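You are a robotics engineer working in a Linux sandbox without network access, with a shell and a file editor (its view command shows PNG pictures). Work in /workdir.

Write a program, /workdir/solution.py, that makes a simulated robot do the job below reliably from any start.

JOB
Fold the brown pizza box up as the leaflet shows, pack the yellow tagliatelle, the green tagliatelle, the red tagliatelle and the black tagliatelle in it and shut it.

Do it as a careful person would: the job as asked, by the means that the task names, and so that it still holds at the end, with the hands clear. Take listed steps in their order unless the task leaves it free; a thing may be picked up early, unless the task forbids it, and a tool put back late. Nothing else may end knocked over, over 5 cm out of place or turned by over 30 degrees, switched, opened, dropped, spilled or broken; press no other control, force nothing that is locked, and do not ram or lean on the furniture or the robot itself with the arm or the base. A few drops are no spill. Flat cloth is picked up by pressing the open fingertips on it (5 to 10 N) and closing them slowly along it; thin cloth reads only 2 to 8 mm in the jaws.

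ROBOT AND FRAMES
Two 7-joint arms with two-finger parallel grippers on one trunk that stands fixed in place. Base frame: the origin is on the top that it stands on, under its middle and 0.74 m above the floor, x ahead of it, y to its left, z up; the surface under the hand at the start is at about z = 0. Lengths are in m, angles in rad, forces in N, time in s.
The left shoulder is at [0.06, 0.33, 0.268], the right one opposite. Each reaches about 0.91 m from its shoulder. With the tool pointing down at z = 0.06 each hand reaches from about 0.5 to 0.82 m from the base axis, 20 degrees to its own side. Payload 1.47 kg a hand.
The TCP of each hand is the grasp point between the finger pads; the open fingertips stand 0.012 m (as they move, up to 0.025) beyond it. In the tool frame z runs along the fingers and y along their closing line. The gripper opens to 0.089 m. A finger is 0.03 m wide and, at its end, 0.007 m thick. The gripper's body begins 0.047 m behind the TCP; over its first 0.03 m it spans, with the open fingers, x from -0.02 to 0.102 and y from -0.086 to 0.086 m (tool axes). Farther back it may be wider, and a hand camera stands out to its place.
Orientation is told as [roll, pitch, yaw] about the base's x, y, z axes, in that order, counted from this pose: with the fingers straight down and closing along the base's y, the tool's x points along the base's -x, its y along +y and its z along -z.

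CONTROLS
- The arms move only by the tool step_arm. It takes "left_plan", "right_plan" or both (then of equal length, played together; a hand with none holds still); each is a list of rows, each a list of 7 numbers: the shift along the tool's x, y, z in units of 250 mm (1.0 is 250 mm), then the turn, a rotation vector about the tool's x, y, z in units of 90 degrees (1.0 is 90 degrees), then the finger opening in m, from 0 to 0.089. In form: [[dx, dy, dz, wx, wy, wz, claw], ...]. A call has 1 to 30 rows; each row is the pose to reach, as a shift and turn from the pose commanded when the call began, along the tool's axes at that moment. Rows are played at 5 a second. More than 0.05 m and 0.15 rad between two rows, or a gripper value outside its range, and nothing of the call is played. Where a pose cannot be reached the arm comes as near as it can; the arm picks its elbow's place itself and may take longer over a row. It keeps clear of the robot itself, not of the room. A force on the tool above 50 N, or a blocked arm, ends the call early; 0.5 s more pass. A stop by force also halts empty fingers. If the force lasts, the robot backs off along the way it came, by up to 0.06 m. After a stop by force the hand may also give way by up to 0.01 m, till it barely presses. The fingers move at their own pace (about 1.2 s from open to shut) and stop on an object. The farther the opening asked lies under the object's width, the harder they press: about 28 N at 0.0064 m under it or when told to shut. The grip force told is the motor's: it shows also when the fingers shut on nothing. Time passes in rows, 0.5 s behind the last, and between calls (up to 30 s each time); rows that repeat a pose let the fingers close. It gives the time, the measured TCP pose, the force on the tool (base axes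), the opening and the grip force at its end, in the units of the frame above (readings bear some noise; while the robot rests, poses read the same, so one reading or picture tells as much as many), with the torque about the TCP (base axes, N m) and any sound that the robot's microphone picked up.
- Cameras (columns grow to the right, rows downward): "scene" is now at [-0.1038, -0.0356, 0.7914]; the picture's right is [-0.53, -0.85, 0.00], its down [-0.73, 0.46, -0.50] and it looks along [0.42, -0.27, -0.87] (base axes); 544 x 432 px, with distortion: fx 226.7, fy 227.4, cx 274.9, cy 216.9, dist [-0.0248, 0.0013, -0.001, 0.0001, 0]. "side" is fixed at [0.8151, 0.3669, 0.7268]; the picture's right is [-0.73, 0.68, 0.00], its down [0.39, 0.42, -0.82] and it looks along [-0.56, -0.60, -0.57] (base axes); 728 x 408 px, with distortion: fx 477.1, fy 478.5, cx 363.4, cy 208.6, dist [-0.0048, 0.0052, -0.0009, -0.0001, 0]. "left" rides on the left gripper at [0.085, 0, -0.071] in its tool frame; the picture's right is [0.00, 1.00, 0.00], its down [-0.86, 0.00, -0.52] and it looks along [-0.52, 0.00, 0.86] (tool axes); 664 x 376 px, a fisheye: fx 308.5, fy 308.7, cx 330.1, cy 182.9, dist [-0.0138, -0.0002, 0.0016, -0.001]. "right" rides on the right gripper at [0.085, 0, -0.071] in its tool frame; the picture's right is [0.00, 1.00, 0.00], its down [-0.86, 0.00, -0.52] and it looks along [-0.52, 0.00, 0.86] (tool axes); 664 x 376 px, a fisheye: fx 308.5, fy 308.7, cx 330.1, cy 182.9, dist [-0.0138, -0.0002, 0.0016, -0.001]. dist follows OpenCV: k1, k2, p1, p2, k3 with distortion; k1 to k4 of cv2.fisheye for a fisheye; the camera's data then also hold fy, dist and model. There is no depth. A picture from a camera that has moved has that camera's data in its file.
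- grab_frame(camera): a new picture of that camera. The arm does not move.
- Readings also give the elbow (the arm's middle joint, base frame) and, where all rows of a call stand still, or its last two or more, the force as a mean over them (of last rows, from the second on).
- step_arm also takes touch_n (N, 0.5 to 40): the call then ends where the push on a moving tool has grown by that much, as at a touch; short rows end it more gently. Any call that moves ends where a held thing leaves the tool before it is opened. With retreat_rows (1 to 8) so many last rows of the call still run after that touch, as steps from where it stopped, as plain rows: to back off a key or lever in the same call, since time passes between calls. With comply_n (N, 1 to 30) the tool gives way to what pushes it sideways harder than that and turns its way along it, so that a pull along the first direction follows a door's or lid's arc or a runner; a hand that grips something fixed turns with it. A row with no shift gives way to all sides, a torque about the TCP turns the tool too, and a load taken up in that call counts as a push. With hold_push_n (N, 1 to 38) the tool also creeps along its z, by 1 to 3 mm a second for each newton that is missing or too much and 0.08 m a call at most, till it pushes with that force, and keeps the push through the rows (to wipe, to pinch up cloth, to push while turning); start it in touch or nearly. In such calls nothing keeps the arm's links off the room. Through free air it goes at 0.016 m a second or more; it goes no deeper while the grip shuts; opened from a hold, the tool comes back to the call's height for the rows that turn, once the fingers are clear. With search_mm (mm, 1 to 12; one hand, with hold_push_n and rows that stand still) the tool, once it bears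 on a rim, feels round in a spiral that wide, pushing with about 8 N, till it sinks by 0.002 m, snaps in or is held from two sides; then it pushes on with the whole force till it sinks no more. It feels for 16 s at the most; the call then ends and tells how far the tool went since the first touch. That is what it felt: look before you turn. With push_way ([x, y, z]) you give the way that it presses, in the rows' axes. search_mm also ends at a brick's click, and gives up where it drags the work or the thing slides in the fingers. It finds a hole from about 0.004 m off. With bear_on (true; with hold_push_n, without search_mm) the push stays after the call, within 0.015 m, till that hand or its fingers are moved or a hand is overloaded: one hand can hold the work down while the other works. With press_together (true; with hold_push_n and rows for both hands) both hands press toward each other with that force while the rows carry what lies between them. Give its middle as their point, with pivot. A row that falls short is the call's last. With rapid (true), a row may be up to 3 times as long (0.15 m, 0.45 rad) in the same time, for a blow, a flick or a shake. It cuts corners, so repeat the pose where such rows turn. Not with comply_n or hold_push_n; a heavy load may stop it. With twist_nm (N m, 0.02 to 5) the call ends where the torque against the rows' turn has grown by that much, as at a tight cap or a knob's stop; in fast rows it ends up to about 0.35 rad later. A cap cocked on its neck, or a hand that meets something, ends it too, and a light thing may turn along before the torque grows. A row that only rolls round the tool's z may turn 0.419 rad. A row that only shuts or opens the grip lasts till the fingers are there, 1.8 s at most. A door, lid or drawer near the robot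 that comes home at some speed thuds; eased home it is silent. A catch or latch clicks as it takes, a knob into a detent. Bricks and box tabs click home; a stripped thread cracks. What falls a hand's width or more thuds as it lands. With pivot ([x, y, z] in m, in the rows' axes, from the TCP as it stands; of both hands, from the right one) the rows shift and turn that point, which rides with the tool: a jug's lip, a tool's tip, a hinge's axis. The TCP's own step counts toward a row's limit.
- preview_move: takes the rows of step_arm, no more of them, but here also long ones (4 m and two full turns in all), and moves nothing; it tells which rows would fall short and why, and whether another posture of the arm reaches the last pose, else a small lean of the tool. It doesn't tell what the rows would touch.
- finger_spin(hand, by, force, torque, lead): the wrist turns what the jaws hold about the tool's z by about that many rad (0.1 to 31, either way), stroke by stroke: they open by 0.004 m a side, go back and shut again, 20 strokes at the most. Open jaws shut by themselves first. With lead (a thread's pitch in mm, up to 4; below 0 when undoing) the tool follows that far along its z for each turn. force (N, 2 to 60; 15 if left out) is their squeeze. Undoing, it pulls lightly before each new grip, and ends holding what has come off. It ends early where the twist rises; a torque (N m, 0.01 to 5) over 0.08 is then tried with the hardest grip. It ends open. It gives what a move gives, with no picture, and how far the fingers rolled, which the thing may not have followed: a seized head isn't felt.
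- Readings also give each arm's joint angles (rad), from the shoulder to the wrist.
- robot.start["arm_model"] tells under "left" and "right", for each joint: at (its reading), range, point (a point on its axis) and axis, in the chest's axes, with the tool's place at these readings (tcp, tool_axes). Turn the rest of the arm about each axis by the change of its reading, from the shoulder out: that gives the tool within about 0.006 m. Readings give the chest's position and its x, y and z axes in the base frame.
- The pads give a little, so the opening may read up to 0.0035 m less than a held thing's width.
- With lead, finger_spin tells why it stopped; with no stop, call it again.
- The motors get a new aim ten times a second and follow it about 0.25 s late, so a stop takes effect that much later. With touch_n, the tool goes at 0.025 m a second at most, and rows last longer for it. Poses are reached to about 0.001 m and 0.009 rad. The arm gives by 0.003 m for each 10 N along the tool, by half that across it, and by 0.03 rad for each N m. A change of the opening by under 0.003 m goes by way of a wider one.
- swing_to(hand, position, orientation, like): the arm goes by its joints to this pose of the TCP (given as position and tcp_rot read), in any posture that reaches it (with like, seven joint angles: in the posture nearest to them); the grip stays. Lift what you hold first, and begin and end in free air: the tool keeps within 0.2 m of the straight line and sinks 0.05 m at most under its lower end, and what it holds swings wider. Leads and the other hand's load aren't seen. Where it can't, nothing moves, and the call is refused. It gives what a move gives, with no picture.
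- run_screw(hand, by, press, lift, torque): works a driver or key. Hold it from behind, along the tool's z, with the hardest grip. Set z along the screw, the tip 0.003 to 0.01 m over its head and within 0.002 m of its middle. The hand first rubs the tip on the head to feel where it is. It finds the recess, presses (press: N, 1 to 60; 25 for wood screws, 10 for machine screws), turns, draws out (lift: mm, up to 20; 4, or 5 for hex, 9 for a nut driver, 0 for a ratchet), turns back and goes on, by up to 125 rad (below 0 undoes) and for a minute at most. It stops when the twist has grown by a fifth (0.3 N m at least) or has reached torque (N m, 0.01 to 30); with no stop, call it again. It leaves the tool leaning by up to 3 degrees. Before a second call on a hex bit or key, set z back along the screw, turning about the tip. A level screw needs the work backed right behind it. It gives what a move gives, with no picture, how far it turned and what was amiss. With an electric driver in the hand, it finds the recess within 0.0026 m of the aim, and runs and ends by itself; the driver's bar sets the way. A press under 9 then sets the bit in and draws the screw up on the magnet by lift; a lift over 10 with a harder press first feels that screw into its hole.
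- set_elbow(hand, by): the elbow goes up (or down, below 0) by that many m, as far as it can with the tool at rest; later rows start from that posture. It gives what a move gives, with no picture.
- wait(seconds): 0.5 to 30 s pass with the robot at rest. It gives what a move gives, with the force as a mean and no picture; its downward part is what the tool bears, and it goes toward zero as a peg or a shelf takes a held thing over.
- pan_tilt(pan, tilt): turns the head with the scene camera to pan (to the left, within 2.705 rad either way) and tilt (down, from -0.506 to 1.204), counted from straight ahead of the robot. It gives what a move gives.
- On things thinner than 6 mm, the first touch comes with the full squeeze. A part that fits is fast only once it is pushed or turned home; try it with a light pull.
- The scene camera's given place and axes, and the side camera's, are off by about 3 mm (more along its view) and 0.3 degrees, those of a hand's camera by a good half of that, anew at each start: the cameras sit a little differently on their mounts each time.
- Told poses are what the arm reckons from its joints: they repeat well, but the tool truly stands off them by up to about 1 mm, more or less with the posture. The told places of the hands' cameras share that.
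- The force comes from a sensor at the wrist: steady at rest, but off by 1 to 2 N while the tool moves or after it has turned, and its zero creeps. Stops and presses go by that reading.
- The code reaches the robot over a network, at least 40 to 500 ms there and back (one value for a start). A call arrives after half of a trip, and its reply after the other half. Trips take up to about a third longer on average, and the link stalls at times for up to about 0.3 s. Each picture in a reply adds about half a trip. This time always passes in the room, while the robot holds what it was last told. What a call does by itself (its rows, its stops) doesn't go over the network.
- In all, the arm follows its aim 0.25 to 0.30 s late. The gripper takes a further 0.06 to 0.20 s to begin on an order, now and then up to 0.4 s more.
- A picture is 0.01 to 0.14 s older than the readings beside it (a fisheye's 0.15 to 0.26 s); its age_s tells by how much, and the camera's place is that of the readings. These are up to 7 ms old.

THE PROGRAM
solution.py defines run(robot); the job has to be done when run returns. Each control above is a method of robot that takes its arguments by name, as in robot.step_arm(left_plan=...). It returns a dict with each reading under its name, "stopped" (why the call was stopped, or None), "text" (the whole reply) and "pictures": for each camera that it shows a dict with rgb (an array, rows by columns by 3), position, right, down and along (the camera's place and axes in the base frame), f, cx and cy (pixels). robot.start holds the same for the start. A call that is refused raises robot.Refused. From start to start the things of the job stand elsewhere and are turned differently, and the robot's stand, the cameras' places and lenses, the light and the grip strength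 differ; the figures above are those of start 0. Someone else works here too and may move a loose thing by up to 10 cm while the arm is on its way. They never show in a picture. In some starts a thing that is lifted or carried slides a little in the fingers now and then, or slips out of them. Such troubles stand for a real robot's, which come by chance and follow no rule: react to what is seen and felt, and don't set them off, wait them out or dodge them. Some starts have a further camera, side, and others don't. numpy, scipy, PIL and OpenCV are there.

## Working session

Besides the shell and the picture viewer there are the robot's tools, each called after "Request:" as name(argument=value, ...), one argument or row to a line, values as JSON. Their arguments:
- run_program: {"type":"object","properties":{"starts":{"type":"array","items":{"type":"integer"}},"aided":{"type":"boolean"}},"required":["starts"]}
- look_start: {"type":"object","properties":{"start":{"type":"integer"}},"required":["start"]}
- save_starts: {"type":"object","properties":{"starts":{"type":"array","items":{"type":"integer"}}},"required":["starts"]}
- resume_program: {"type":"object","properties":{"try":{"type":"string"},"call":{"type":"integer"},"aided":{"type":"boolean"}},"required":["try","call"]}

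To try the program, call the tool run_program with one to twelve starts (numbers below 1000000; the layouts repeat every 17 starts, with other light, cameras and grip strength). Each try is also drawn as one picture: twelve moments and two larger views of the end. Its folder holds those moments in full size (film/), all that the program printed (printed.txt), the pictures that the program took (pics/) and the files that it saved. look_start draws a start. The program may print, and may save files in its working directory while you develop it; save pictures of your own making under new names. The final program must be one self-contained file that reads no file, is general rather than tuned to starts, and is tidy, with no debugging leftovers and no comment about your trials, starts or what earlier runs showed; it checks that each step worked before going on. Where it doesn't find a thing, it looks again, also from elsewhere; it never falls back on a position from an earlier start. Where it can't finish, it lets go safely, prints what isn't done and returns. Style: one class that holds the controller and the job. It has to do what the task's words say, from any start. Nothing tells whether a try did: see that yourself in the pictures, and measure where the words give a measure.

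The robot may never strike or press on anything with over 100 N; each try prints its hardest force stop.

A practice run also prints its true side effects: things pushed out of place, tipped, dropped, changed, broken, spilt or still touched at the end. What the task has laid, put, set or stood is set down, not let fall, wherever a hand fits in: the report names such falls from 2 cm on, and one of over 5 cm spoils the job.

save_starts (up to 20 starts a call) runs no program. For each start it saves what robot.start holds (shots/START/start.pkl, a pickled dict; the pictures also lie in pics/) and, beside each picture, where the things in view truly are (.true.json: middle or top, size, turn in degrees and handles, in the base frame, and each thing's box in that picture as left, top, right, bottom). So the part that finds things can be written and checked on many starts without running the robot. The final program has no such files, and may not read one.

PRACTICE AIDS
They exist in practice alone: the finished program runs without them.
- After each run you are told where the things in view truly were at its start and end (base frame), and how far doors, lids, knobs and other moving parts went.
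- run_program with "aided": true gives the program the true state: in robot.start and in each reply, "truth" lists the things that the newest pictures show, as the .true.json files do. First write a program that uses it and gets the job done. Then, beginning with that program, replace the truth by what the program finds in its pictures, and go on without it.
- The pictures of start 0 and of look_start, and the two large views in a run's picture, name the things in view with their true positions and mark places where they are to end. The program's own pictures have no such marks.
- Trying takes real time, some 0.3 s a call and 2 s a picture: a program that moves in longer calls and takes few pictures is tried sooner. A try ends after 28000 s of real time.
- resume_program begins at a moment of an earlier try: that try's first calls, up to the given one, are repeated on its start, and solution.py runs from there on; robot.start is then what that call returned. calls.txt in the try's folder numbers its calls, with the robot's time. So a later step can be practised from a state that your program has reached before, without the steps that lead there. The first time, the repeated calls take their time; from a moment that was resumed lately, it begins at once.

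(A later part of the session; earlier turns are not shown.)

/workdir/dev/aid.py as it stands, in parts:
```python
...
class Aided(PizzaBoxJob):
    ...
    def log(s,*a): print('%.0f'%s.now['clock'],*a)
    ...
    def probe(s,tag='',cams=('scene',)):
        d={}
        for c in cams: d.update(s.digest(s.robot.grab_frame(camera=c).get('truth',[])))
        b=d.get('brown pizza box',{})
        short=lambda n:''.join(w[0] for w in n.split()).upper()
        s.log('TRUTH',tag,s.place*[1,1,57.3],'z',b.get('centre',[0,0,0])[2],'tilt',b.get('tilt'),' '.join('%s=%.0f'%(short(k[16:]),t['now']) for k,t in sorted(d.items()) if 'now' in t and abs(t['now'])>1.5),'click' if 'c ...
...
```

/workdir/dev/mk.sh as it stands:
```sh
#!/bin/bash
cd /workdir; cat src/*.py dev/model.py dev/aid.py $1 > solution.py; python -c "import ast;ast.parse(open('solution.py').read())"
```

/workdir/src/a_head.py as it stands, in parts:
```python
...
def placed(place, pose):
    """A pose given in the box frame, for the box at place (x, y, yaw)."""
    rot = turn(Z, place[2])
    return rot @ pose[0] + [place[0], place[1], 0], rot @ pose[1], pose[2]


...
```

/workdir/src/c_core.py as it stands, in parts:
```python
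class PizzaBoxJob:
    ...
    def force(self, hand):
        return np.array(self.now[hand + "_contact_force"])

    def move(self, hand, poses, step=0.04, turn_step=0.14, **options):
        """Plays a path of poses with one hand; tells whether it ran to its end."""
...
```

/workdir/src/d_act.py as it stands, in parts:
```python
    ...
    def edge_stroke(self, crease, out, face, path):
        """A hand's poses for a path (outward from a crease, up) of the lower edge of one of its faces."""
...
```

```bash
cd /workdir; cat > dev/x2.py <<'E'
def run(robot):
    j=Aided(robot,(0.51,-0.165,-94)); j.place=np.array([0.11,-0.164,0.0326]); place=j.place.copy(); hand='left'
    crease=np.array([0.0916,0.03,0]); L=0.053
    def P(points): return [placed(place,p) for p in j.edge_stroke(crease,X,('rim',-1),points)]
    def at(deg,grip=0.041):
        t=np.radians(deg); return (grip*np.cos(t)+0.0015*np.sin(t),0.0015+grip*np.sin(t)-0.0015*np.cos(t))
    def rel(tag):
        j.move(hand,P([at(140),at(120),at(100),(0.012,0.041),(0.03,0.038)]),step=0.01); j.probe(tag,(hand,))
    def push(deg):
        j.move(hand,P([(0.003,0.041),at(110),at(130),at(145),at(deg)]),step=0.015); j.log('push',deg,j.force(hand)); j.probe('',(hand,))
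    j.now=robot.wait(seconds=12); j.probe('held',(hand,)); rel('after 12 s')
    for d in (160,172,184):
        push(d); rel('rest')
E
dev/mk.sh dev/x2.py; sed -n 19,21p runs/018_start2/calls.txt
```

```text
19 32.9 s grab_frame
20 35.8 s step_arm
21 36.0 s grab_frame
```

Request:
resume_program(
  try="018_start2",
  call=20,
  aided=true,
)

```text
start 2: the program ran to its end; ended at 69 s after 16 calls; force stops 0; side effects: tasting box is still touched; picture: runs/026_start2/film.png
truly, at the start (base frame, m): brown pizza box middle [0.11, -0.165, 0.002], turned 2.0 degrees; yellow tagliatelle middle [0.391, -0.491, 0.014], turned 91.0 degrees; brown pizza box inside top [0.11, -0.163, 0.003], turned 2.0 degrees; green tagliatelle middle [0.557, -0.528, 0.014], turned 1.0 degrees; red tagliatelle middle [0.14, -0.466, 0.026], turned 175.0 degrees; black tagliatelle middle [0.147, -0.554, 0.026], turned -145.0 degrees; leaflet middle [0.51, -0.165, 0.133], turned -94.0 degrees; brown pizza box right back ear middle [0.224, -0.038, 0.002], turned to 0.0 degrees (shut 90.0, open 0.0); brown pizza box right side middle [0.228, -0.161, 0.002], turned to 0.0 degrees (shut 90.0, open 0.0); pasta board middle [0.093, -0.514, 0.006], turned -85.0 degrees; brown pizza box right lid wing middle [0.21, 0.083, 0.002], turned to 0.0 degrees (shut 90.0, open 0.0); brown pizza box right front ear middle [0.232, -0.283, 0.002], turned to -0.0 degrees (shut 90.0, open 0.0); brown pizza box back wall middle [0.106, -0.041, 0.002], turned to -0.0 degrees (shut 90.0, open 0.0); crumb tray middle [0.37, -0.62, 0.01], turned -3.0 degrees; brown pizza box lid middle [0.102, 0.077, 0.002], turned to 0.0 degrees (shut 90.0, open 0.0)
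truly, at the end (base frame, m): brown pizza box middle [0.11, -0.164, 0.002], turned 2.0 degrees; yellow tagliatelle middle [0.391, -0.491, 0.014], turned 91.0 degrees; brown pizza box inside top [0.11, -0.163, 0.003], turned 2.0 degrees; green tagliatelle middle [0.557, -0.528, 0.014], turned 1.0 degrees; red tagliatelle middle [0.14, -0.466, 0.026], turned 175.0 degrees; black tagliatelle middle [0.147, -0.554, 0.026], turned -145.0 degrees; brown pizza box right side middle [0.201, -0.161, 0.028], turned to 92.6 degrees (shut 90.0, open 0.0); brown pizza box left side middle [-0.008, -0.168, 0.002], turned to 0.2 degrees (shut 90.0, open 0.0); brown pizza box right back ear middle [0.216, -0.045, 0.029], turned to -40.5 degrees (shut 90.0, open 0.0); brown pizza box left back ear middle [-0.011, -0.045, 0.002], turned to 0.5 degrees (shut 90.0, open 0.0); brown pizza box back wall middle [0.107, -0.041, 0.002], turned to 0.2 degrees (shut 90.0, open 0.0); brown pizza box right front ear middle [0.223, -0.276, 0.029], turned to -40.5 degrees (shut 90.0, open 0.0); brown pizza box left front ear middle [-0.004, -0.29, 0.002], turned to 0.0 degrees (shut 90.0, open 0.0); brown pizza box front wall middle [0.114, -0.287, 0.002], turned to 0.0 degrees (shut 90.0, open 0.0); brown pizza box wall top middle [0.115, -0.317, 0.002], turned to -0.0 degrees (shut 90.0, open 0.0); brown pizza box left lid wing middle [-0.005, 0.077, 0.002], turned to 0.0 degrees (shut 90.0, open 0.0)
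truly, parts that move: brown pizza box right back ear turns from 90 (shut) to 0 (open) degrees: 0 at the start, -78.9 to 0 on the way, -40.5 at the end; brown pizza box right side turns from 90 (shut) to 0 (open) degrees: 0 at the start, 0 to 162.1 on the way, 92.6 at the end; brown pizza box right lid wing turns from 90 (shut) to 0 (open) degrees: 0 at the start, 0 to 0 on the way, 0 at the end; brown pizza box right front ear turns from 90 (shut) to 0 (open) degrees: -0 at the start, -78.8 to -0 on the way, -40.5 at the end; brown pizza box back wall turns from 90 (shut) to 0 (open) degrees: -0 at the start, -0 to 0.2 on the way, 0.2 at the end; brown pizza box lid turns from 90 (shut) to 0 (open) degrees: 0 at the start, 0 to 0 on the way, 0 at the end; brown pizza box front wall turns from 90 (shut) to 0 (open) degrees: -0 at the start, -0 to -0 on the way, 0 at the end; brown pizza box wall top turns from 90 (shut) to 0 (open) degrees: -0 at the start, -0 to -0 on the way, -0 at the end
48 TRUTH held [ 0.11  -0.164  1.867] z 0.001 tilt 0 RBE=-7 RFE=-7 RS=138  (21s)
51 TRUTH after 12 s [ 0.11  -0.164  1.867] z 0.002 tilt 0 RS=82  (28s)
54 push 160 [12.7 10.5 20.1]
54 TRUTH  [ 0.11  -0.164  1.867] z 0.001 tilt 0 RBE=-27 RFE=-27 RS=147  (34s)
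57 TRUTH rest [ 0.11  -0.164  1.867] z 0.002 tilt 0 RBE=-17 RFE=-17 RS=85  (41s)
60 push 172 [ 9.3  6.  16.3]
60 TRUTH  [ 0.11  -0.164  1.867] z 0.001 tilt 0 RBE=-76 RFE=-76 RS=161  (47s)
63 TRUTH rest [ 0.11  -0.164  1.867] z 0.002 tilt 0 RBE=-37 RFE=-37 RS=89  (52s)
66 push 184 [ 6.9 17.5 38. ]
66 TRUTH  [ 0.11  -0.164  1.867] z 0.001 tilt 0 RBE=-79 RFE=-79 RS=162  (59s)
69 TRUTH rest [ 0.11  -0.164  1.867] z 0.002 tilt 0 RBE=-40 RFE=-40 RS=93  (65s)
```

```bash
cd /workdir; python - <<'E'
s=open('dev/x2.py').read()
a=s.index("    j.now=robot.wait")
s=s[:a]+'''    j.now=robot.wait(seconds=30); j.probe('held',(hand,)); rel('after 30 s')
    j.now=robot.wait(seconds=15); j.probe('15 s later',(hand,))
    push(147); j.now=robot.wait(seconds=20); rel('after 50 s')
'''
open('dev/x2.py','w').write(s)
E
dev/mk.sh dev/x2.py
```

```text
(no output)
```

Request:
resume_program(
  try="018_start2",
  call=20,
  aided=true,
)

```text
start 2: the program ran to its end; ended at 112 s after 11 calls; force stops 0; side effects: tasting box is still touched; picture: runs/027_start2/film.png
truly, at the start (base frame, m): brown pizza box middle [0.11, -0.165, 0.002], turned 2.0 degrees; yellow tagliatelle middle [0.391, -0.491, 0.014], turned 91.0 degrees; brown pizza box inside top [0.11, -0.163, 0.003], turned 2.0 degrees; green tagliatelle middle [0.557, -0.528, 0.014], turned 1.0 degrees; red tagliatelle middle [0.14, -0.466, 0.026], turned 175.0 degrees; black tagliatelle middle [0.147, -0.554, 0.026], turned -145.0 degrees; leaflet middle [0.51, -0.165, 0.133], turned -94.0 degrees; brown pizza box right back ear middle [0.224, -0.038, 0.002], turned to 0.0 degrees (shut 90.0, open 0.0); brown pizza box right side middle [0.228, -0.161, 0.002], turned to 0.0 degrees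 (shut 90.0, open 0.0); pasta board middle [0.093, -0.514, 0.006], turned -85.0 degrees; brown pizza box right lid wing middle [0.21, 0.083, 0.002], turned to 0.0 degrees (shut 90.0, open 0.0); brown pizza box right front ear middle [0.232, -0.283, 0.002], turned to -0.0 degrees (shut 90.0, open 0.0); brown pizza box back wall middle [0.106, -0.041, 0.002], turned to -0.0 degrees (shut 90.0, open 0.0); crumb tray middle [0.37, -0.62, 0.01], turned -3.0 degrees; brown pizza box lid middle [0.102, 0.077, 0.002], turned to 0.0 degrees (shut 90.0, open 0.0)
truly, at the end (base frame, m): brown pizza box middle [0.11, -0.164, 0.002], turned 2.0 degrees; yellow tagliatelle middle [0.391, -0.491, 0.014], turned 91.0 degrees; brown pizza box inside top [0.11, -0.163, 0.003], turned 2.0 degrees; green tagliatelle middle [0.557, -0.528, 0.014], turned 1.0 degrees; red tagliatelle middle [0.14, -0.466, 0.026], turned 175.0 degrees; black tagliatelle middle [0.147, -0.554, 0.026], turned -145.0 degrees; brown pizza box right side middle [0.203, -0.161, 0.028], turned to 86.9 degrees (shut 90.0, open 0.0); brown pizza box left side middle [-0.008, -0.168, 0.002], turned to 0.2 degrees (shut 90.0, open 0.0); brown pizza box right back ear middle [0.206, -0.039, 0.028], turned to -12.1 degrees (shut 90.0, open 0.0); brown pizza box left back ear middle [-0.011, -0.045, 0.002], turned to 0.2 degrees (shut 90.0, open 0.0); brown pizza box back wall middle [0.107, -0.041, 0.002], turned to 0.1 degrees (shut 90.0, open 0.0); brown pizza box right front ear middle [0.213, -0.283, 0.028], turned to -12.1 degrees (shut 90.0, open 0.0); brown pizza box left front ear middle [-0.004, -0.29, 0.002], turned to 0.0 degrees (shut 90.0, open 0.0); brown pizza box front wall middle [0.114, -0.287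, 0.002], turned to 0.0 degrees (shut 90.0, open 0.0); brown pizza box wall top middle [0.115, -0.317, 0.002], turned to -0.0 degrees (shut 90.0, open 0.0); brown pizza box left lid wing middle [-0.005, 0.077, 0.002], turned to 0.0 degrees (shut 90.0, open 0.0)
truly, parts that move: brown pizza box right back ear turns from 90 (shut) to 0 (open) degrees: 0 at the start, -26.1 to 0 on the way, -12.1 at the end; brown pizza box right side turns from 90 (shut) to 0 (open) degrees: 0 at the start, 0 to 145.6 on the way, 86.9 at the end; brown pizza box right lid wing turns from 90 (shut) to 0 (open) degrees: 0 at the start, 0 to 0 on the way, 0 at the end; brown pizza box right front ear turns from 90 (shut) to 0 (open) degrees: -0 at the start, -26.1 to -0 on the way, -12.1 at the end; brown pizza box back wall turns from 90 (shut) to 0 (open) degrees: -0 at the start, -0 to 0.1 on the way, 0.1 at the end; brown pizza box lid turns from 90 (shut) to 0 (open) degrees: 0 at the start, 0 to 0 on the way, 0 at the end; brown pizza box left side turns from 90 (shut) to 0 (open) degrees: 0.1 at the start, 0.1 to 0.2 on the way, 0.2 at the end; brown pizza box left back ear turns from 90 (shut) to 0 (open) degrees: 0.1 at the start, 0.1 to 0.2 on the way, 0.2 at the end
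66 TRUTH held [ 0.11  -0.164  1.867] z 0.001 tilt 0 RBE=-7 RFE=-7 RS=138  (42s)
69 TRUTH after 30 s [ 0.11  -0.164  1.867] z 0.002 tilt 0 RS=82  (49s)
85 TRUTH 15 s later [ 0.111 -0.164  1.681] z 0.002 tilt 0 RS=82  (72s)
88 push 147 [8.2 4.3 8.9]
88 TRUTH  [ 0.111 -0.164  1.681] z 0.001 tilt 0 RBE=-17 RFE=-17 RS=143  (78s)
111 TRUTH after 50 s [ 0.11  -0.164  1.747] z 0.002 tilt 0 RBE=-12 RFE=-12 RS=87  (113s)
```

```bash
cd /workdir && ls && wc -l src/*.py dev/*.py && cat src/a_head.py src/b_kin.py
```

```text
comp.txt
dev
pics
runs
shots
solution.py
src
start0
  184 src/a_head.py
   80 src/b_kin.py
  260 src/c_core.py
  276 src/d_act.py
   50 dev/aid.py
  171 dev/d_act_old.py
   15 dev/e1.py
   23 dev/e2.py
   31 dev/e3.py
   25 dev/e4.py
   19 dev/e5.py
   35 dev/e6.py
    8 dev/e7.py
   25 dev/fake.py
   17 dev/fitc.py
   64 dev/kin.py
   79 dev/lib0.py
    1 dev/model.py
   14 dev/mont.py
   20 dev/ov.py
   18 dev/t1.py
   42 dev/t2.py
   16 dev/t3.py
   14 dev/t4.py
   13 dev/t5.py
   34 dev/vis.py
    7 dev/x1.py
   13 dev/x2.py
   28 dev/x3.py
 1582 total
"""Folds a pizza box from its flat blank, packs four pasta nests in it and shuts it."""
import itertools

import cv2
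import numpy as np
from scipy.spatial.transform import Rotation

HANDS = ("left", "right")
OTHER = {"left": "right", "right": "left"}
X, Y, Z = np.eye(3)
TOOL_DOWN = np.diag([-1.0, 1.0, -1.0])
WIDE = 0.0888
CARD = 0.003
HOLD_FORCE = 38
ELBOW_LIMIT = 2.95
LEAFLET = (0.42, 0.193, 0.265)
LEAFLET_LEAN = np.radians(30)


def mirrored(points):
    return [(-x, y) for x, y in reversed(points)]


def symmetric(points):
    return points + mirrored(points)


def blank_panels():
    """The blank, lying flat: name -> (parent, point on the crease, way outward, outline).

    The box frame has its origin under the middle of the base, y toward the lid and z up.
    """
    side = [(91.6, -93.2), (144.6, -93.2), (144.6, 93.2), (91.6, 93.2)]
    back_ear = [(94, 93.2), (142, 93.2), (142, 139), (129, 152), (94, 152)]
    front_ear = [(x, -y) for x, y in reversed(back_ear)]
    wing = [(86.9, 155), (103, 159), (117, 170), (127, 187), (131, 205), (131, 306), (86.9, 324)]
    inner = [(33, -206), (33, -209), (68, -209), (68, -206), (87, -206), (87, -156.7)]
    panels = {
        "base": (None, (0, 0), X, symmetric([(91.6, -96.5), (91.6, 96.5)])),
        "front wall": ("base", (0, -96.5), -Y, symmetric([(91.6, -150.1), (91.6, -96.5)])),
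        "wall top": ("front wall", (0, -150.1), -Y, symmetric([(87, -156.7), (87, -150.1)])),
        "inner wall": ("wall top", (0, -156.7), -Y, symmetric(inner)),
        "back wall": ("base", (0, 96.5), Y, symmetric([(91.6, 96.5), (91.6, 149.7)])),
        "lid": ("back wall", (0, 149.7), Y, symmetric([(86.9, 149.7), (86.9, 333)])),
        "lid flap": ("lid", (0, 333), Y, symmetric([(82, 333), (70, 377)])),
    }
    for name, sign, flip in (("right", 1, list), ("left", -1, mirrored)):
        panels[name + " side"] = ("base", (sign * 91.6, 0), sign * X, flip(side))
        panels[name + " front ear"] = (name + " side", (sign * 118, -93.2), -Y, flip(front_ear))
        panels[name + " back ear"] = (name + " side", (sign * 118, 93.2), Y, flip(back_ear))
        panels[name + " lid wing"] = ("lid", (sign * 86.9, 255), sign * X, flip(wing))

    def metres(points):
        points = np.array(points, float) / 1000
        return np.concatenate([points, np.full(points.shape[:-1] + (1,), CARD / 2)], -1)

    return {name: (parent, metres(crease), out, metres(outline))
            for name, (parent, crease, out, outline) in panels.items()}


PANELS = blank_panels()

# The robot's fixed parts as capsules: both ends and the radius.
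TRUNK = [((0, 0, 0), (0, 0, 0.01), 0.055), ((-0.08, 0, 0.08), (0.06, 0, 0.08), 0.03),
         ((0, 0, 0.1), (-0.1, 0, 0.75), 0.028), ((-0.1, -0.03, 0.78), (-0.1, 0.03, 0.78), 0.07)]


def unit(v):
    v = np.asarray(v, float)
    return v / np.linalg.norm(v, axis=-1, keepdims=True)


def dot(a, b):
    return np.sum(a * b, -1)


def apply(rot, v):
    return (rot @ np.asarray(v, float)[..., None])[..., 0]


def inverse(rot):
    return np.swapaxes(rot, -1, -2)


def wrap(angle):
    return (angle + np.pi) % (2 * np.pi) - np.pi


def turn(axis, angle):
    """Rotation matrices about unit axes; both arguments broadcast."""
    angle = np.asarray(angle, float)[..., None, None]
    cross = np.cross(np.asarray(axis, float)[..., None, :], -np.eye(3))
    return np.eye(3) + np.sin(angle) * cross + (1 - np.cos(angle)) * (cross @ cross)


def angle_about(axis, a, b):
    return np.arctan2(dot(axis, np.cross(a, b)), dot(a, b) - dot(a, axis) * dot(b, axis))


def turns_meeting(axis, v, w, value):
    """Both angles t for which turn(axis, t) @ v has the given dot product with w (nan if none)."""
    along = dot(axis, v) * dot(axis, w)
    a, b = dot(v, w) - along, dot(np.cross(axis, v), w)
    with np.errstate(invalid="ignore", divide="ignore"):
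        spread = np.arccos((value - along) / np.hypot(a, b))
    return np.arctan2(b, a) + np.stack([spread, -spread])


def upright(closing):
    """The tool's axes with the fingers straight down and closing along the given way."""
    return np.column_stack([np.cross(closing, -Z), closing, -Z])


def fingertip(gap):
    """How far the fingertips stand beyond the TCP at this opening."""
    return np.interp(gap, [0, 0.02, 0.04, 0.06, 0.075, 0.089], [0.0242, 0.025, 0.0239, 0.0208, 0.017, 0.012])


def tip_pose(point, rot, gap, finger=0):
    """The pose (TCP, axes, opening) that puts a fingertip's pad side, or the middle of both, at a point."""
    return np.asarray(point, float) - rot @ [0, finger * gap / 2, fingertip(gap)], rot, gap


def raised(pose, by):
    return pose[0] + by * Z, pose[1], pose[2]


def placed(place, pose):
    """A pose given in the box frame, for the box at place (x, y, yaw)."""
    rot = turn(Z, place[2])
    return rot @ pose[0] + [place[0], place[1], 0], rot @ pose[1], pose[2]


def between(poses, step, turn_step):
    """The poses that follow the first one, filled in so that no step is longer than given."""
    out = []
    for (p0, r0, _), (p1, r1, gap) in zip(poses, poses[1:]):
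        spin = Rotation.from_matrix(r0.T @ r1).as_rotvec()
        count = max(1, int(np.ceil(max(np.linalg.norm(p1 - p0) / step, np.linalg.norm(spin) / turn_step) - 1e-6)))
        for share in np.arange(1, count + 1) / count:
            out.append((p0 + (p1 - p0) * share, r0 @ Rotation.from_rotvec(spin * share).as_matrix(), gap))
    return out


def panel_frames(place, folds):
    """Each panel's rotation and shift from the flat blank to the base frame."""
    frames = {}
    for name, (parent, crease, out, _) in PANELS.items():
        if parent is None:
            frames[name] = turn(Z, place[2]), np.array([place[0], place[1], 0.0])
        else:
            rot, shift = frames[parent]
            bend = turn(np.cross(out, Z), np.radians(folds.get(name, 0.0)))
            frames[name] = rot @ bend, shift + rot @ (crease - bend @ crease)
    return frames


def capsule_distance(points, a, b):
    a, span = np.asarray(a, float), np.subtract(b, a)
    share = np.clip((points - a) @ span / (span @ span), 0, 1)
    return np.linalg.norm(points - a - share[..., None] * span, axis=-1)


def crowding(gap):
    """The cost of passing something at this distance."""
    return 2.0 * (np.maximum(0, 0.03 - gap) / 0.03) ** 2


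def hand_balls(p, rot, gap):
    """Centres of the balls that cover a hand; their radii are HAND_RADII."""
    gap = np.broadcast_to(gap, p.shape[:-1])[..., None, None]
    local = HAND_BALLS[:, :3] + gap * HAND_BALLS[:, 3:6]
    return p[..., None, :] + local @ inverse(rot)


# Balls over a hand, in the tool frame: centre, its shift for each metre of opening, radius.
HAND_BALLS = np.array(
    [(0, s * 0.002, 0.010, 0, s * 0.5, -0.12, 0.014) for s in (1, -1)]
    + [(0, s * 0.008, -0.018, 0, s * 0.5, -0.12, 0.019) for s in (1, -1)]
    + [(0, s * 0.034, -0.052, 0, s * 0.37, -0.08, 0.021) for s in (1, -1)]
    + [(0, s * 0.022, -0.082, 0, 0, 0, 0.037) for s in (1, -1)]
    + [(0, 0, z, 0, 0, 0, 0.046) for z in (-0.12, -0.16, -0.2)]
    + [(0.089, 0, -0.08, 0, 0, 0, 0.026), (0.055, 0, -0.1, 0, 0, 0, 0.018)])
HAND_RADII = HAND_BALLS[:, 6]


def read_arm(start, hand):
    """An arm's joint axes at its first posture, and balls that cover its links."""
    model, chest = start["arm_model"][hand], np.array(start["chest position"])
    point, axis = np.array(model["point"]) + chest, unit(model["axis"])
    shoulder, upper, elbow, wrist = point[0], point[2], point[3], point[4]
    forearm = wrist + axis[4] * dot(elbow - wrist, axis[4])
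    flange = point[6] + axis[6] * dot(wrist - point[6], axis[6])
    balls = [(0, shoulder + s * 0.045 * axis[1], 0.055) for s in (1, -1)]
    balls += [(2, shoulder + (upper - shoulder) * s, 0.064) for s in (0.3, 0.5, 0.7, 0.9)]
    balls += [(3, elbow + s * 0.04 * axis[3], 0.056) for s in (1, -1)]
    balls += [(3, forearm + (wrist - forearm) * s, 0.055) for s in (0.1, 0.28, 0.46, 0.64, 0.82)]
    balls += [(4, wrist + s * 0.035 * axis[5], 0.046) for s in (1, -1)] + [(5, flange, 0.048)]
    u, _, v = np.linalg.svd(np.array(model["tool_axes"]).T)
    link, centre, radius = (np.array(column) for column in zip(*balls))
    limits = np.array(model["range"])
    limits[3, 1] = min(limits[3, 1], ELBOW_LIMIT)
    return {"at": np.array(model["at"]), "range": limits, "point": point, "axis": axis,
            "tcp": np.array(model["tcp"]) + chest, "rot": u @ v, "link": link, "centre": centre,
            "radius": np.r_[radius, HAND_RADII]}


def forward(arm, q):
    """The TCP, the tool's axes, the links' balls and the Jacobian at joint angles q."""
    rot, shift, balls, axes, points = np.eye(3), np.zeros(3), [], [], []
    for j in range(7):
        step = turn(arm["axis"][j], q[..., j] - arm["at"][j])
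        shift = shift + apply(rot, arm["point"][j] - step @ arm["point"][j])
        rot = rot @ step
        axes.append(rot @ arm["axis"][j])
        points.append(rot @ arm["point"][j] + shift)
        balls.append(arm["centre"][arm["link"] == j] @ inverse(rot) + shift[..., None, :])
    tcp, axes = rot @ arm["tcp"] + shift, np.stack(axes, -2)
    lever = np.cross(axes, tcp[..., None, :] - np.stack(points, -2))
    return tcp, rot @ arm["rot"], np.concatenate(balls, -2), inverse(np.concatenate([lever, axes], -1))


def backward(arm, p, rot, last):
    """The four postures that reach a pose with the last joint at a given angle (nan where there is none)."""
    a, shoulder, elbow, wrist = arm["axis"], arm["point"][0], arm["point"][3], arm["point"][4]
    r7 = rot @ arm["rot"].T
    r6 = r7 @ turn(a[6], arm["at"][6] - last)
    reach = p + r7 @ (arm["point"][6] - arm["tcp"]) + r6 @ (wrist - arm["point"][6]) - shoulder
    fore, upper = wrist - elbow, elbow - shoulder
    d4 = turns_meeting(a[3], fore, upper, (dot(reach, reach) - fore @ fore - upper @ upper) / 2)[0]
    r4 = turn(a[3], d4)
    aimed = turn(unit(unit(reach) + unit(upper + r4 @ fore)), np.pi)
    r3 = turn(unit(reach), turns_meeting(unit(reach), aimed @ r4 @ a[4], r6 @ a[5], 0.0)) @ aimed
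    d2 = turns_meeting(a[1], a[2], a[0], (r3 @ a[2]) @ a[0])
    r2 = turn(a[1], d2)
    d1 = angle_about(a[0], r2 @ a[2], r3 @ a[2])
    d3 = angle_about(a[2], a[1], inverse(turn(a[0], d1) @ r2) @ r3 @ a[1])
    rest = inverse(r3 @ r4) @ r6
    d5, d6 = angle_about(a[4], a[5], rest @ a[5]), -angle_about(a[5], a[4], inverse(rest) @ a[4])
    q = np.stack(np.broadcast_arrays(d1, d2, d3, d4, d5, d6, last - arm["at"][6]), -1) + arm["at"]
    middle = arm["range"].mean(1)
    return (wrap(q - middle) + middle).reshape(4, *q.shape[2:])


def follow(arm, q, p, rot):
    """The posture in which the arm arrives at a nearby pose, moving its joints as little as it can."""
    for _ in range(3):
        tcp, now, _, jacobian = forward(arm, q)
        error = np.concatenate([p - tcp, Rotation.from_matrix(rot @ inverse(now)).as_rotvec()], -1)
        square = jacobian @ inverse(jacobian) + 1e-5 * np.eye(6)
        q = q + np.clip(apply(inverse(jacobian), np.linalg.solve(square, error[..., None])[..., 0]), -0.6, 0.6)
    return q


def gaps_between(a, a_radii, b, b_radii):
    """The least gap between each set of balls in a (n, balls, 3) and each in b (m, balls, 3)."""
    flat_a, flat_b = a.reshape(-1, 3).astype("f4"), b.reshape(-1, 3).astype("f4")
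    square = dot(flat_a, flat_a)[:, None] + dot(flat_b, flat_b) - 2 * flat_a @ flat_b.T
    gap = np.sqrt(np.maximum(square, 0)).reshape(len(a), -1, len(b), b.shape[1]) - b_radii.astype("f4")
    return (gap.min(3) - a_radii[:, None]).min(1)


def swing_time(path):
    return sum(1 + np.abs(b - a).max() for a, b in zip(path, path[1:]))
```

```bash
cd /workdir && cat src/c_core.py
```

```text
class PizzaBoxJob:
    """Drives both arms: plans their postures, looks, folds the box, packs it and shuts it."""

    def __init__(self, robot):
        self.robot = robot
        self.now = robot.start
        self.arms = {hand: read_arm(robot.start, hand) for hand in HANDS}
        self.aim = {hand: self.pose(hand) for hand in HANDS}
        self.place = None
        self.folds = {}
        self.leaflet = None
        self.left_limit = 0.49
        self.vias = {}
        self.heard = ""

    # ---- readings and plain moves ----

    def pose(self, hand):
        rot = Rotation.from_euler("xyz", self.now[hand + "_tcp_rot"]).as_matrix() @ TOOL_DOWN
        return np.array(self.now[hand + "_position"]), rot, float(np.clip(self.now[hand + "_opening"], 0, WIDE))

    def joints(self, hand):
        return np.array(self.now[hand + "_joint angles"])

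    def force(self, hand):
        return np.array(self.now[hand + "_contact_force"])

    def move(self, hand, poses, step=0.04, turn_step=0.14, **options):
        """Plays a path of poses with one hand; tells whether it ran to its end."""
        path = between([self.aim[hand], *poses], step, turn_step)
        for first in range(0, len(path), 30):
            p0, r0, _ = self.aim[hand]
            part = path[first:first + 30]
            rows = [[*(r0.T @ (p - p0) / 0.25).tolist(),
                     *(Rotation.from_matrix(r0.T @ rot).as_rotvec() / (np.pi / 2)).tolist(), float(gap)]
                    for p, rot, gap in part]
            self.now = self.robot.step_arm(**{hand + "_plan": rows}, **options)
            self.heard += self.now["text"]
            self.aim[hand] = part[-1]
            if self.now["stopped"] or "out of reach" in self.now["text"]:
                self.aim[hand] = (*self.pose(hand)[:2], part[-1][2])
                return False
        return True

    def grip(self, hand, gap):
        return self.move(hand, [(*self.aim[hand][:2], gap)])

    def swing(self, hand, q):
        p, rot = forward(self.arms[hand], q)[:2]
        angles = Rotation.from_matrix(rot @ TOOL_DOWN).as_euler("xyz")
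        self.now = self.robot.swing_to(hand=hand, position=p.tolist(), orientation=angles.tolist(), like=q.tolist())
        self.aim[hand] = (*(self.pose(hand)[:2] if self.now["stopped"] else (p, rot)), self.aim[hand][2])
        return not self.now["stopped"]

    # ---- keeping clear ----

    def balls(self, hand, q, gap):
        p, rot, links, _ = forward(self.arms[hand], q)
        return np.concatenate([links, hand_balls(p, rot, gap)], -2)

    def leaflet_distance(self, points):
        x, y, yaw = self.leaflet
        across, deep, high = np.moveaxis((points - [x, y, 0]) @ turn(Z, yaw), -1, 0)
        deep = deep + LEAFLET[1] / 2
        face = high * np.sin(LEAFLET_LEAN) - deep * np.cos(LEAFLET_LEAN)
        out = np.stack([np.abs(across) - LEAFLET[0] / 2, np.maximum(face, -deep),
                        np.maximum(high - LEAFLET[2], deep - LEAFLET[1])])
        return np.maximum(np.linalg.norm(np.maximum(out[:2], 0), axis=0) + np.minimum(out[:2].max(0), 0), out[2])

    def room_gap(self, points, radii):
        """The gap from each set of balls to the leaflet, the camera mast and the arms' columns."""
        distance = self.leaflet_distance(points)
        for a, b, radius in TRUNK:
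            distance = np.minimum(distance, capsule_distance(points, a, b) - radius)
        for arm in self.arms.values():
            shoulder = arm["point"][0]
            distance = np.minimum(distance, capsule_distance(points, shoulder * [1, 1, 0], shoulder) - 0.07)
        return (np.minimum(distance, self.left_limit - points[..., 1]) - radii).min(-1)

    def arm_gap(self, hand, balls):
        """The gap from an arm to the room, the table and its own upper parts."""
        radii = self.arms[hand]["radius"]
        gap = self.room_gap(balls[..., 4:, :], radii[4:])
        gap = np.minimum(gap, self.left_limit - (balls[..., 2:4, 1] + radii[2:4]).max(-1))
        inner = np.linalg.norm(balls[..., :5, None, :] - balls[..., None, 13:, :], axis=-1)
        return np.minimum(gap, (inner - radii[:5, None] - radii[13:]).min((-1, -2)) - 0.012)

    def box_gap(self, points, radii, place=None):
        """The gap from each set of balls to the table and to the panels that stand up."""
        distance = points[..., 2]
        for name, (rot, shift) in panel_frames(self.place if place is None else place, self.folds).items():
            outline = PANELS[name][3]
            if (outline @ rot.T + shift)[:, 2].max() > 0.015:
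                local = (points - shift) @ rot
                outside = local - np.clip(local, outline.min(0), outline.max(0))
                distance = np.minimum(distance, np.linalg.norm(outside, axis=-1))
        return (distance - radii).min(-1)

    def postures(self, hand, strokes, keep=40, handicap=0.0):
        """The best ways for an arm to play any one of several paths.

        Gives their costs, which path each plays, its first posture and the balls that it sweeps.
        """
        arm = self.arms[hand]
        keys = np.unique(np.linspace(0, len(strokes[0]) - 1, 7).round().astype(int))
        p, rot, gap = (np.array([[stroke[k][i] for k in keys] for stroke in strokes]) for i in range(3))
        able = np.flatnonzero(self.room_gap(hand_balls(p, rot, gap), HAND_RADII).min(1) > 0)
        q = backward(arm, p[able, 0, None], rot[able, 0, None], np.linspace(-2.85, 2.85, 20))
        which = np.broadcast_to(able[:, None], q.shape[:-1]).ravel()
        q = q.reshape(-1, 7)
        good = (self.joint_room(hand, q) > 0.1) & (np.abs(q[:, 1]) < 1.25) & (np.abs(q[:, 2]) < 1.9)
        which, path = which[good], [q[good]]
        if not len(which):
            return []
        for k in range(1, len(keys)):
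            path.append(follow(arm, path[-1], p[which, k], rot[which, k]))
        path = np.stack(path, 1)
        tcp, axes, links, _ = forward(arm, path)
        balls = np.concatenate([links, hand_balls(tcp, axes, gap[which])], -2)
        clear, room = self.arm_gap(hand, balls).min(1), self.joint_room(hand, path).min(1)
        good = (clear > 0) & (room > 0.08) & (np.linalg.norm(tcp - p[which], axis=-1).max(1) < 0.002)
        cost = (crowding(clear) + 4 * np.maximum(0, 0.25 - room) + 0.15 * np.abs(np.diff(path, axis=1)).max(2).sum(1)
                + 0.15 * np.abs(path[:, 0] - self.joints(hand)).max(1) + 0.3 * np.abs(np.sin(path[:, :, 4])).mean(1)
                + 0.8 * (np.cos(path[:, 0, 4]) < 0) + 0.15 * path[:, 0, 2] ** 2 + np.broadcast_to(handicap, len(strokes))[which])
        order = np.flatnonzero(good)[np.argsort(cost[good])]
        rank = np.array([np.sum(which[order[:i]] == which[k]) for i, k in enumerate(order)], int)
        order = order[np.argsort(cost[order] + 0.15 * rank)][:keep]
        return [(cost[k], which[k], path[k, 0], balls[k].reshape(-1, 3)) for k in order]

    def joint_room(self, hand, q):
        low, high = self.arms[hand]["range"].T
        return np.minimum(q - low, high - q).min(-1)

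    def pair_gaps(self, hand, ways, other_ways):
        a, b = (np.array([way[3] for way in group]) for group in (ways, other_ways))
        a_radii, b_radii = (np.resize(self.arms[h]["radius"], balls.shape[1]) for h, balls in ((hand, a), (OTHER[hand], b)))
        return gaps_between(a, a_radii, b, b_radii)

    def posture_gap(self, hand, q, other):
        """The gap from an arm in each posture q to everything, while the other arm stands at other."""
        balls, radii = self.balls(hand, q, self.aim[hand][2]), self.arms[hand]["radius"]
        others = self.balls(OTHER[hand], other, self.aim[OTHER[hand]][2])
        apart = gaps_between(balls.reshape(-1, len(radii), 3), radii, others[None], self.arms[OTHER[hand]]["radius"])
        gap = np.minimum(self.arm_gap(hand, balls), self.box_gap(balls, radii) - 0.005)
        return np.minimum(gap, apart.reshape(gap.shape))

    def can_swing(self, hand, start, end, other):
        """Tells for pairs of postures whether the joints may go straight from one to the other."""
        start, end = np.broadcast_arrays(np.atleast_2d(start), np.atleast_2d(end))
        share = np.linspace(0, 1, 16)
        q = start[:, None] + (end - start)[:, None] * share[:, None]
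        gap, tcp = self.posture_gap(hand, q, other), forward(self.arms[hand], q)[0]
        allowed = np.minimum(gap[:, :1] + 0.1 * share, gap[:, -1:] + 0.1 * (1 - share)) - 0.002
        stray = np.linalg.norm(tcp - tcp[:, :1] - (tcp[:, -1:] - tcp[:, :1]) * share[:, None], axis=-1).max(1)
        sink = np.minimum(tcp[:, 0, 2], tcp[:, -1, 2]) - tcp[..., 2].min(1)
        return (stray < 0.18) & (sink < 0.04) & (gap >= np.minimum(allowed, 0.015)).all(1)

    def via_postures(self, hand):
        """Postures in free air that a swing may pass through, the most natural ones first."""
        if hand not in self.vias:
            shoulder, rng = self.arms[hand]["point"][0], np.random.default_rng(1)
            inward, strokes = -np.sign(shoulder[1]), []
            for _ in range(110):
                reach, bearing = rng.uniform(0.22, 0.45), inward * rng.uniform(-0.7, 1.3)
                point = shoulder * [1, 1, 0] + [reach * np.cos(bearing), reach * np.sin(bearing), rng.uniform(0.14, 0.38)]
                strokes.append([(point, turn(Z, rng.uniform(-np.pi, np.pi)) @ TOOL_DOWN, WIDE)])
            q = np.array([way[2] for way in self.postures(hand, strokes, keep=10000)])
            q = q[self.arm_gap(hand, self.balls(hand, q, WIDE)) > 0.025]
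            oddness = np.abs(q[:, 2]) + np.abs(q[:, 4])
            chosen, apart = [], np.full(len(q), 10.0)
            for _ in range(120):
                chosen.append(np.argmax(apart / (1 + oddness)))
                apart = np.minimum(apart, np.linalg.norm(q - q[chosen[-1]], axis=1))
            self.vias[hand] = q[chosen]
        return self.vias[hand]

    def route(self, hand, start, end, other, rounds):
        """The postures to swing through from start to end, or None: grows a tree from either end."""
        if np.abs(end - start).max() < 0.01:
            return []
        if self.posture_gap(hand, end, other) < -0.001:
            return None
        if self.can_swing(hand, start, end, other)[0]:
            return [end]
        rng, trees, tried = np.random.default_rng(2), [[[start]], [[end]]], set()
        for attempt in range(rounds):
            for tree in trees:
                tips = np.array([branch[-1] for branch in tree])
                q = self.via_postures(hand)
                if attempt:
                    roots = rng.integers(len(tips), size=90) * (rng.random(90) < 0.6)
                    q = np.vstack([q[attempt % 2::2], tips[roots] + rng.normal(0, 0.35, (90, 7))])
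                q = q[(self.joint_room(hand, q) > 0.1) & (self.posture_gap(hand, q, other) > 0.015)]
                apart = np.abs(q[:, None] - tips).max(2)
                q, apart = q[apart.min(1) > 0], apart[apart.min(1) > 0]
                if len(q):
                    good = self.can_swing(hand, tips[apart.argmin(1)], q, other)
                    tree += [tree[k] + [node] for k, node in zip(apart.argmin(1)[good], q[good])]
            tips = [np.array([branch[-1] for branch in tree]) for tree in trees]
            effort = [np.array([swing_time(branch) for branch in tree]) for tree in trees]
            apart = np.abs(tips[0][:, None] - tips[1]).max(2)
            total = effort[0][:, None] + effort[1] + 2 * apart + (apart > 0)
            pairs = [pair for pair in zip(*np.unravel_index(np.argsort(total, None), total.shape)) if pair not in tried][:120]
            tried.update(pairs)
            if pairs:
                a, b = np.transpose(pairs)
                for k in np.flatnonzero(self.can_swing(hand, tips[0][a], tips[1][b], other))[:1]:
                    return self.shortened(hand, trees[0][a[k]] + trees[1][b[k]][::-1], other)
        return None

    def shortened(self, hand, path, other):
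        out, at = [], 0
        while at < len(path) - 1:
            good = self.can_swing(hand, path[at], path[at + 1:], other)
            good[0] = True
            at += 1 + np.flatnonzero(good)[-1]
            out.append(path[at])
        return out

    def waiting_postures(self, hand, swept):
        """Postures, handiest first, in which an arm is clear of the balls that the other one sweeps."""
        q = np.vstack([self.joints(hand), self.via_postures(hand)])
        balls, radii = self.balls(hand, q, self.aim[hand][2]), self.arms[hand]["radius"]
        gap = gaps_between(balls, radii, swept[None], np.resize(self.arms[OTHER[hand]]["radius"], len(swept)))[:, 0]
        gap[1:] = np.minimum(gap[1:], self.box_gap(balls[1:], radii))
        cost = np.abs(q - q[0]).max(1) - 12 * np.minimum(gap, 0.15)
        cost[1:] += 2 + np.abs(q[1:, 2]) + np.abs(q[1:, 4])
        return q[gap > 0.02][np.argsort(cost[gap > 0.02])]

    def schedule(self, goals):
        """An order of swings that takes the arms to their goal postures, or None."""
        start = {hand: self.joints(hand) for hand in HANDS}
        direct = [[(hand, goals[hand]), (OTHER[hand], goals[OTHER[hand]])] for hand in HANDS]
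        aside = {}
        for hand in HANDS:
            sweep = np.linspace(start[OTHER[hand]], goals[OTHER[hand]], 6)
            aside[hand] = self.waiting_postures(hand, self.balls(OTHER[hand], sweep, WIDE).reshape(-1, 3))[:3]
        one_aside = [[(hand, aside[hand][k]), *order] for k in range(3) for hand, order in zip(HANDS[::-1], direct)
                     if k < len(aside[hand])]
        both_aside = [[first[0], second[0], *order] for first, second in itertools.permutations(one_aside[:2])
                      for order in direct]
        for orders, rounds in ((direct, 1), (one_aside[:2], 1), (one_aside[2:], 1), (direct, 4), (one_aside[:2], 4),
                               (both_aside, 4)):
            found = [swings for swings in (self.swings_for(order, start, rounds) for order in orders) if swings is not None]
            if found:
                return min(found, key=lambda swings: sum(
                    swing_time([start[hand]] + [q for h, q in swings if h == hand]) for hand in HANDS))
        return None

    def swings_for(self, order, start, rounds):
        at, swings = dict(start), []
        for hand, q in order:
            route = self.route(hand, at[hand], q, at[OTHER[hand]], rounds)
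            if route is None:
                return None
            swings += [(hand, via) for via in route]
            at[hand] = q
        return swings
```

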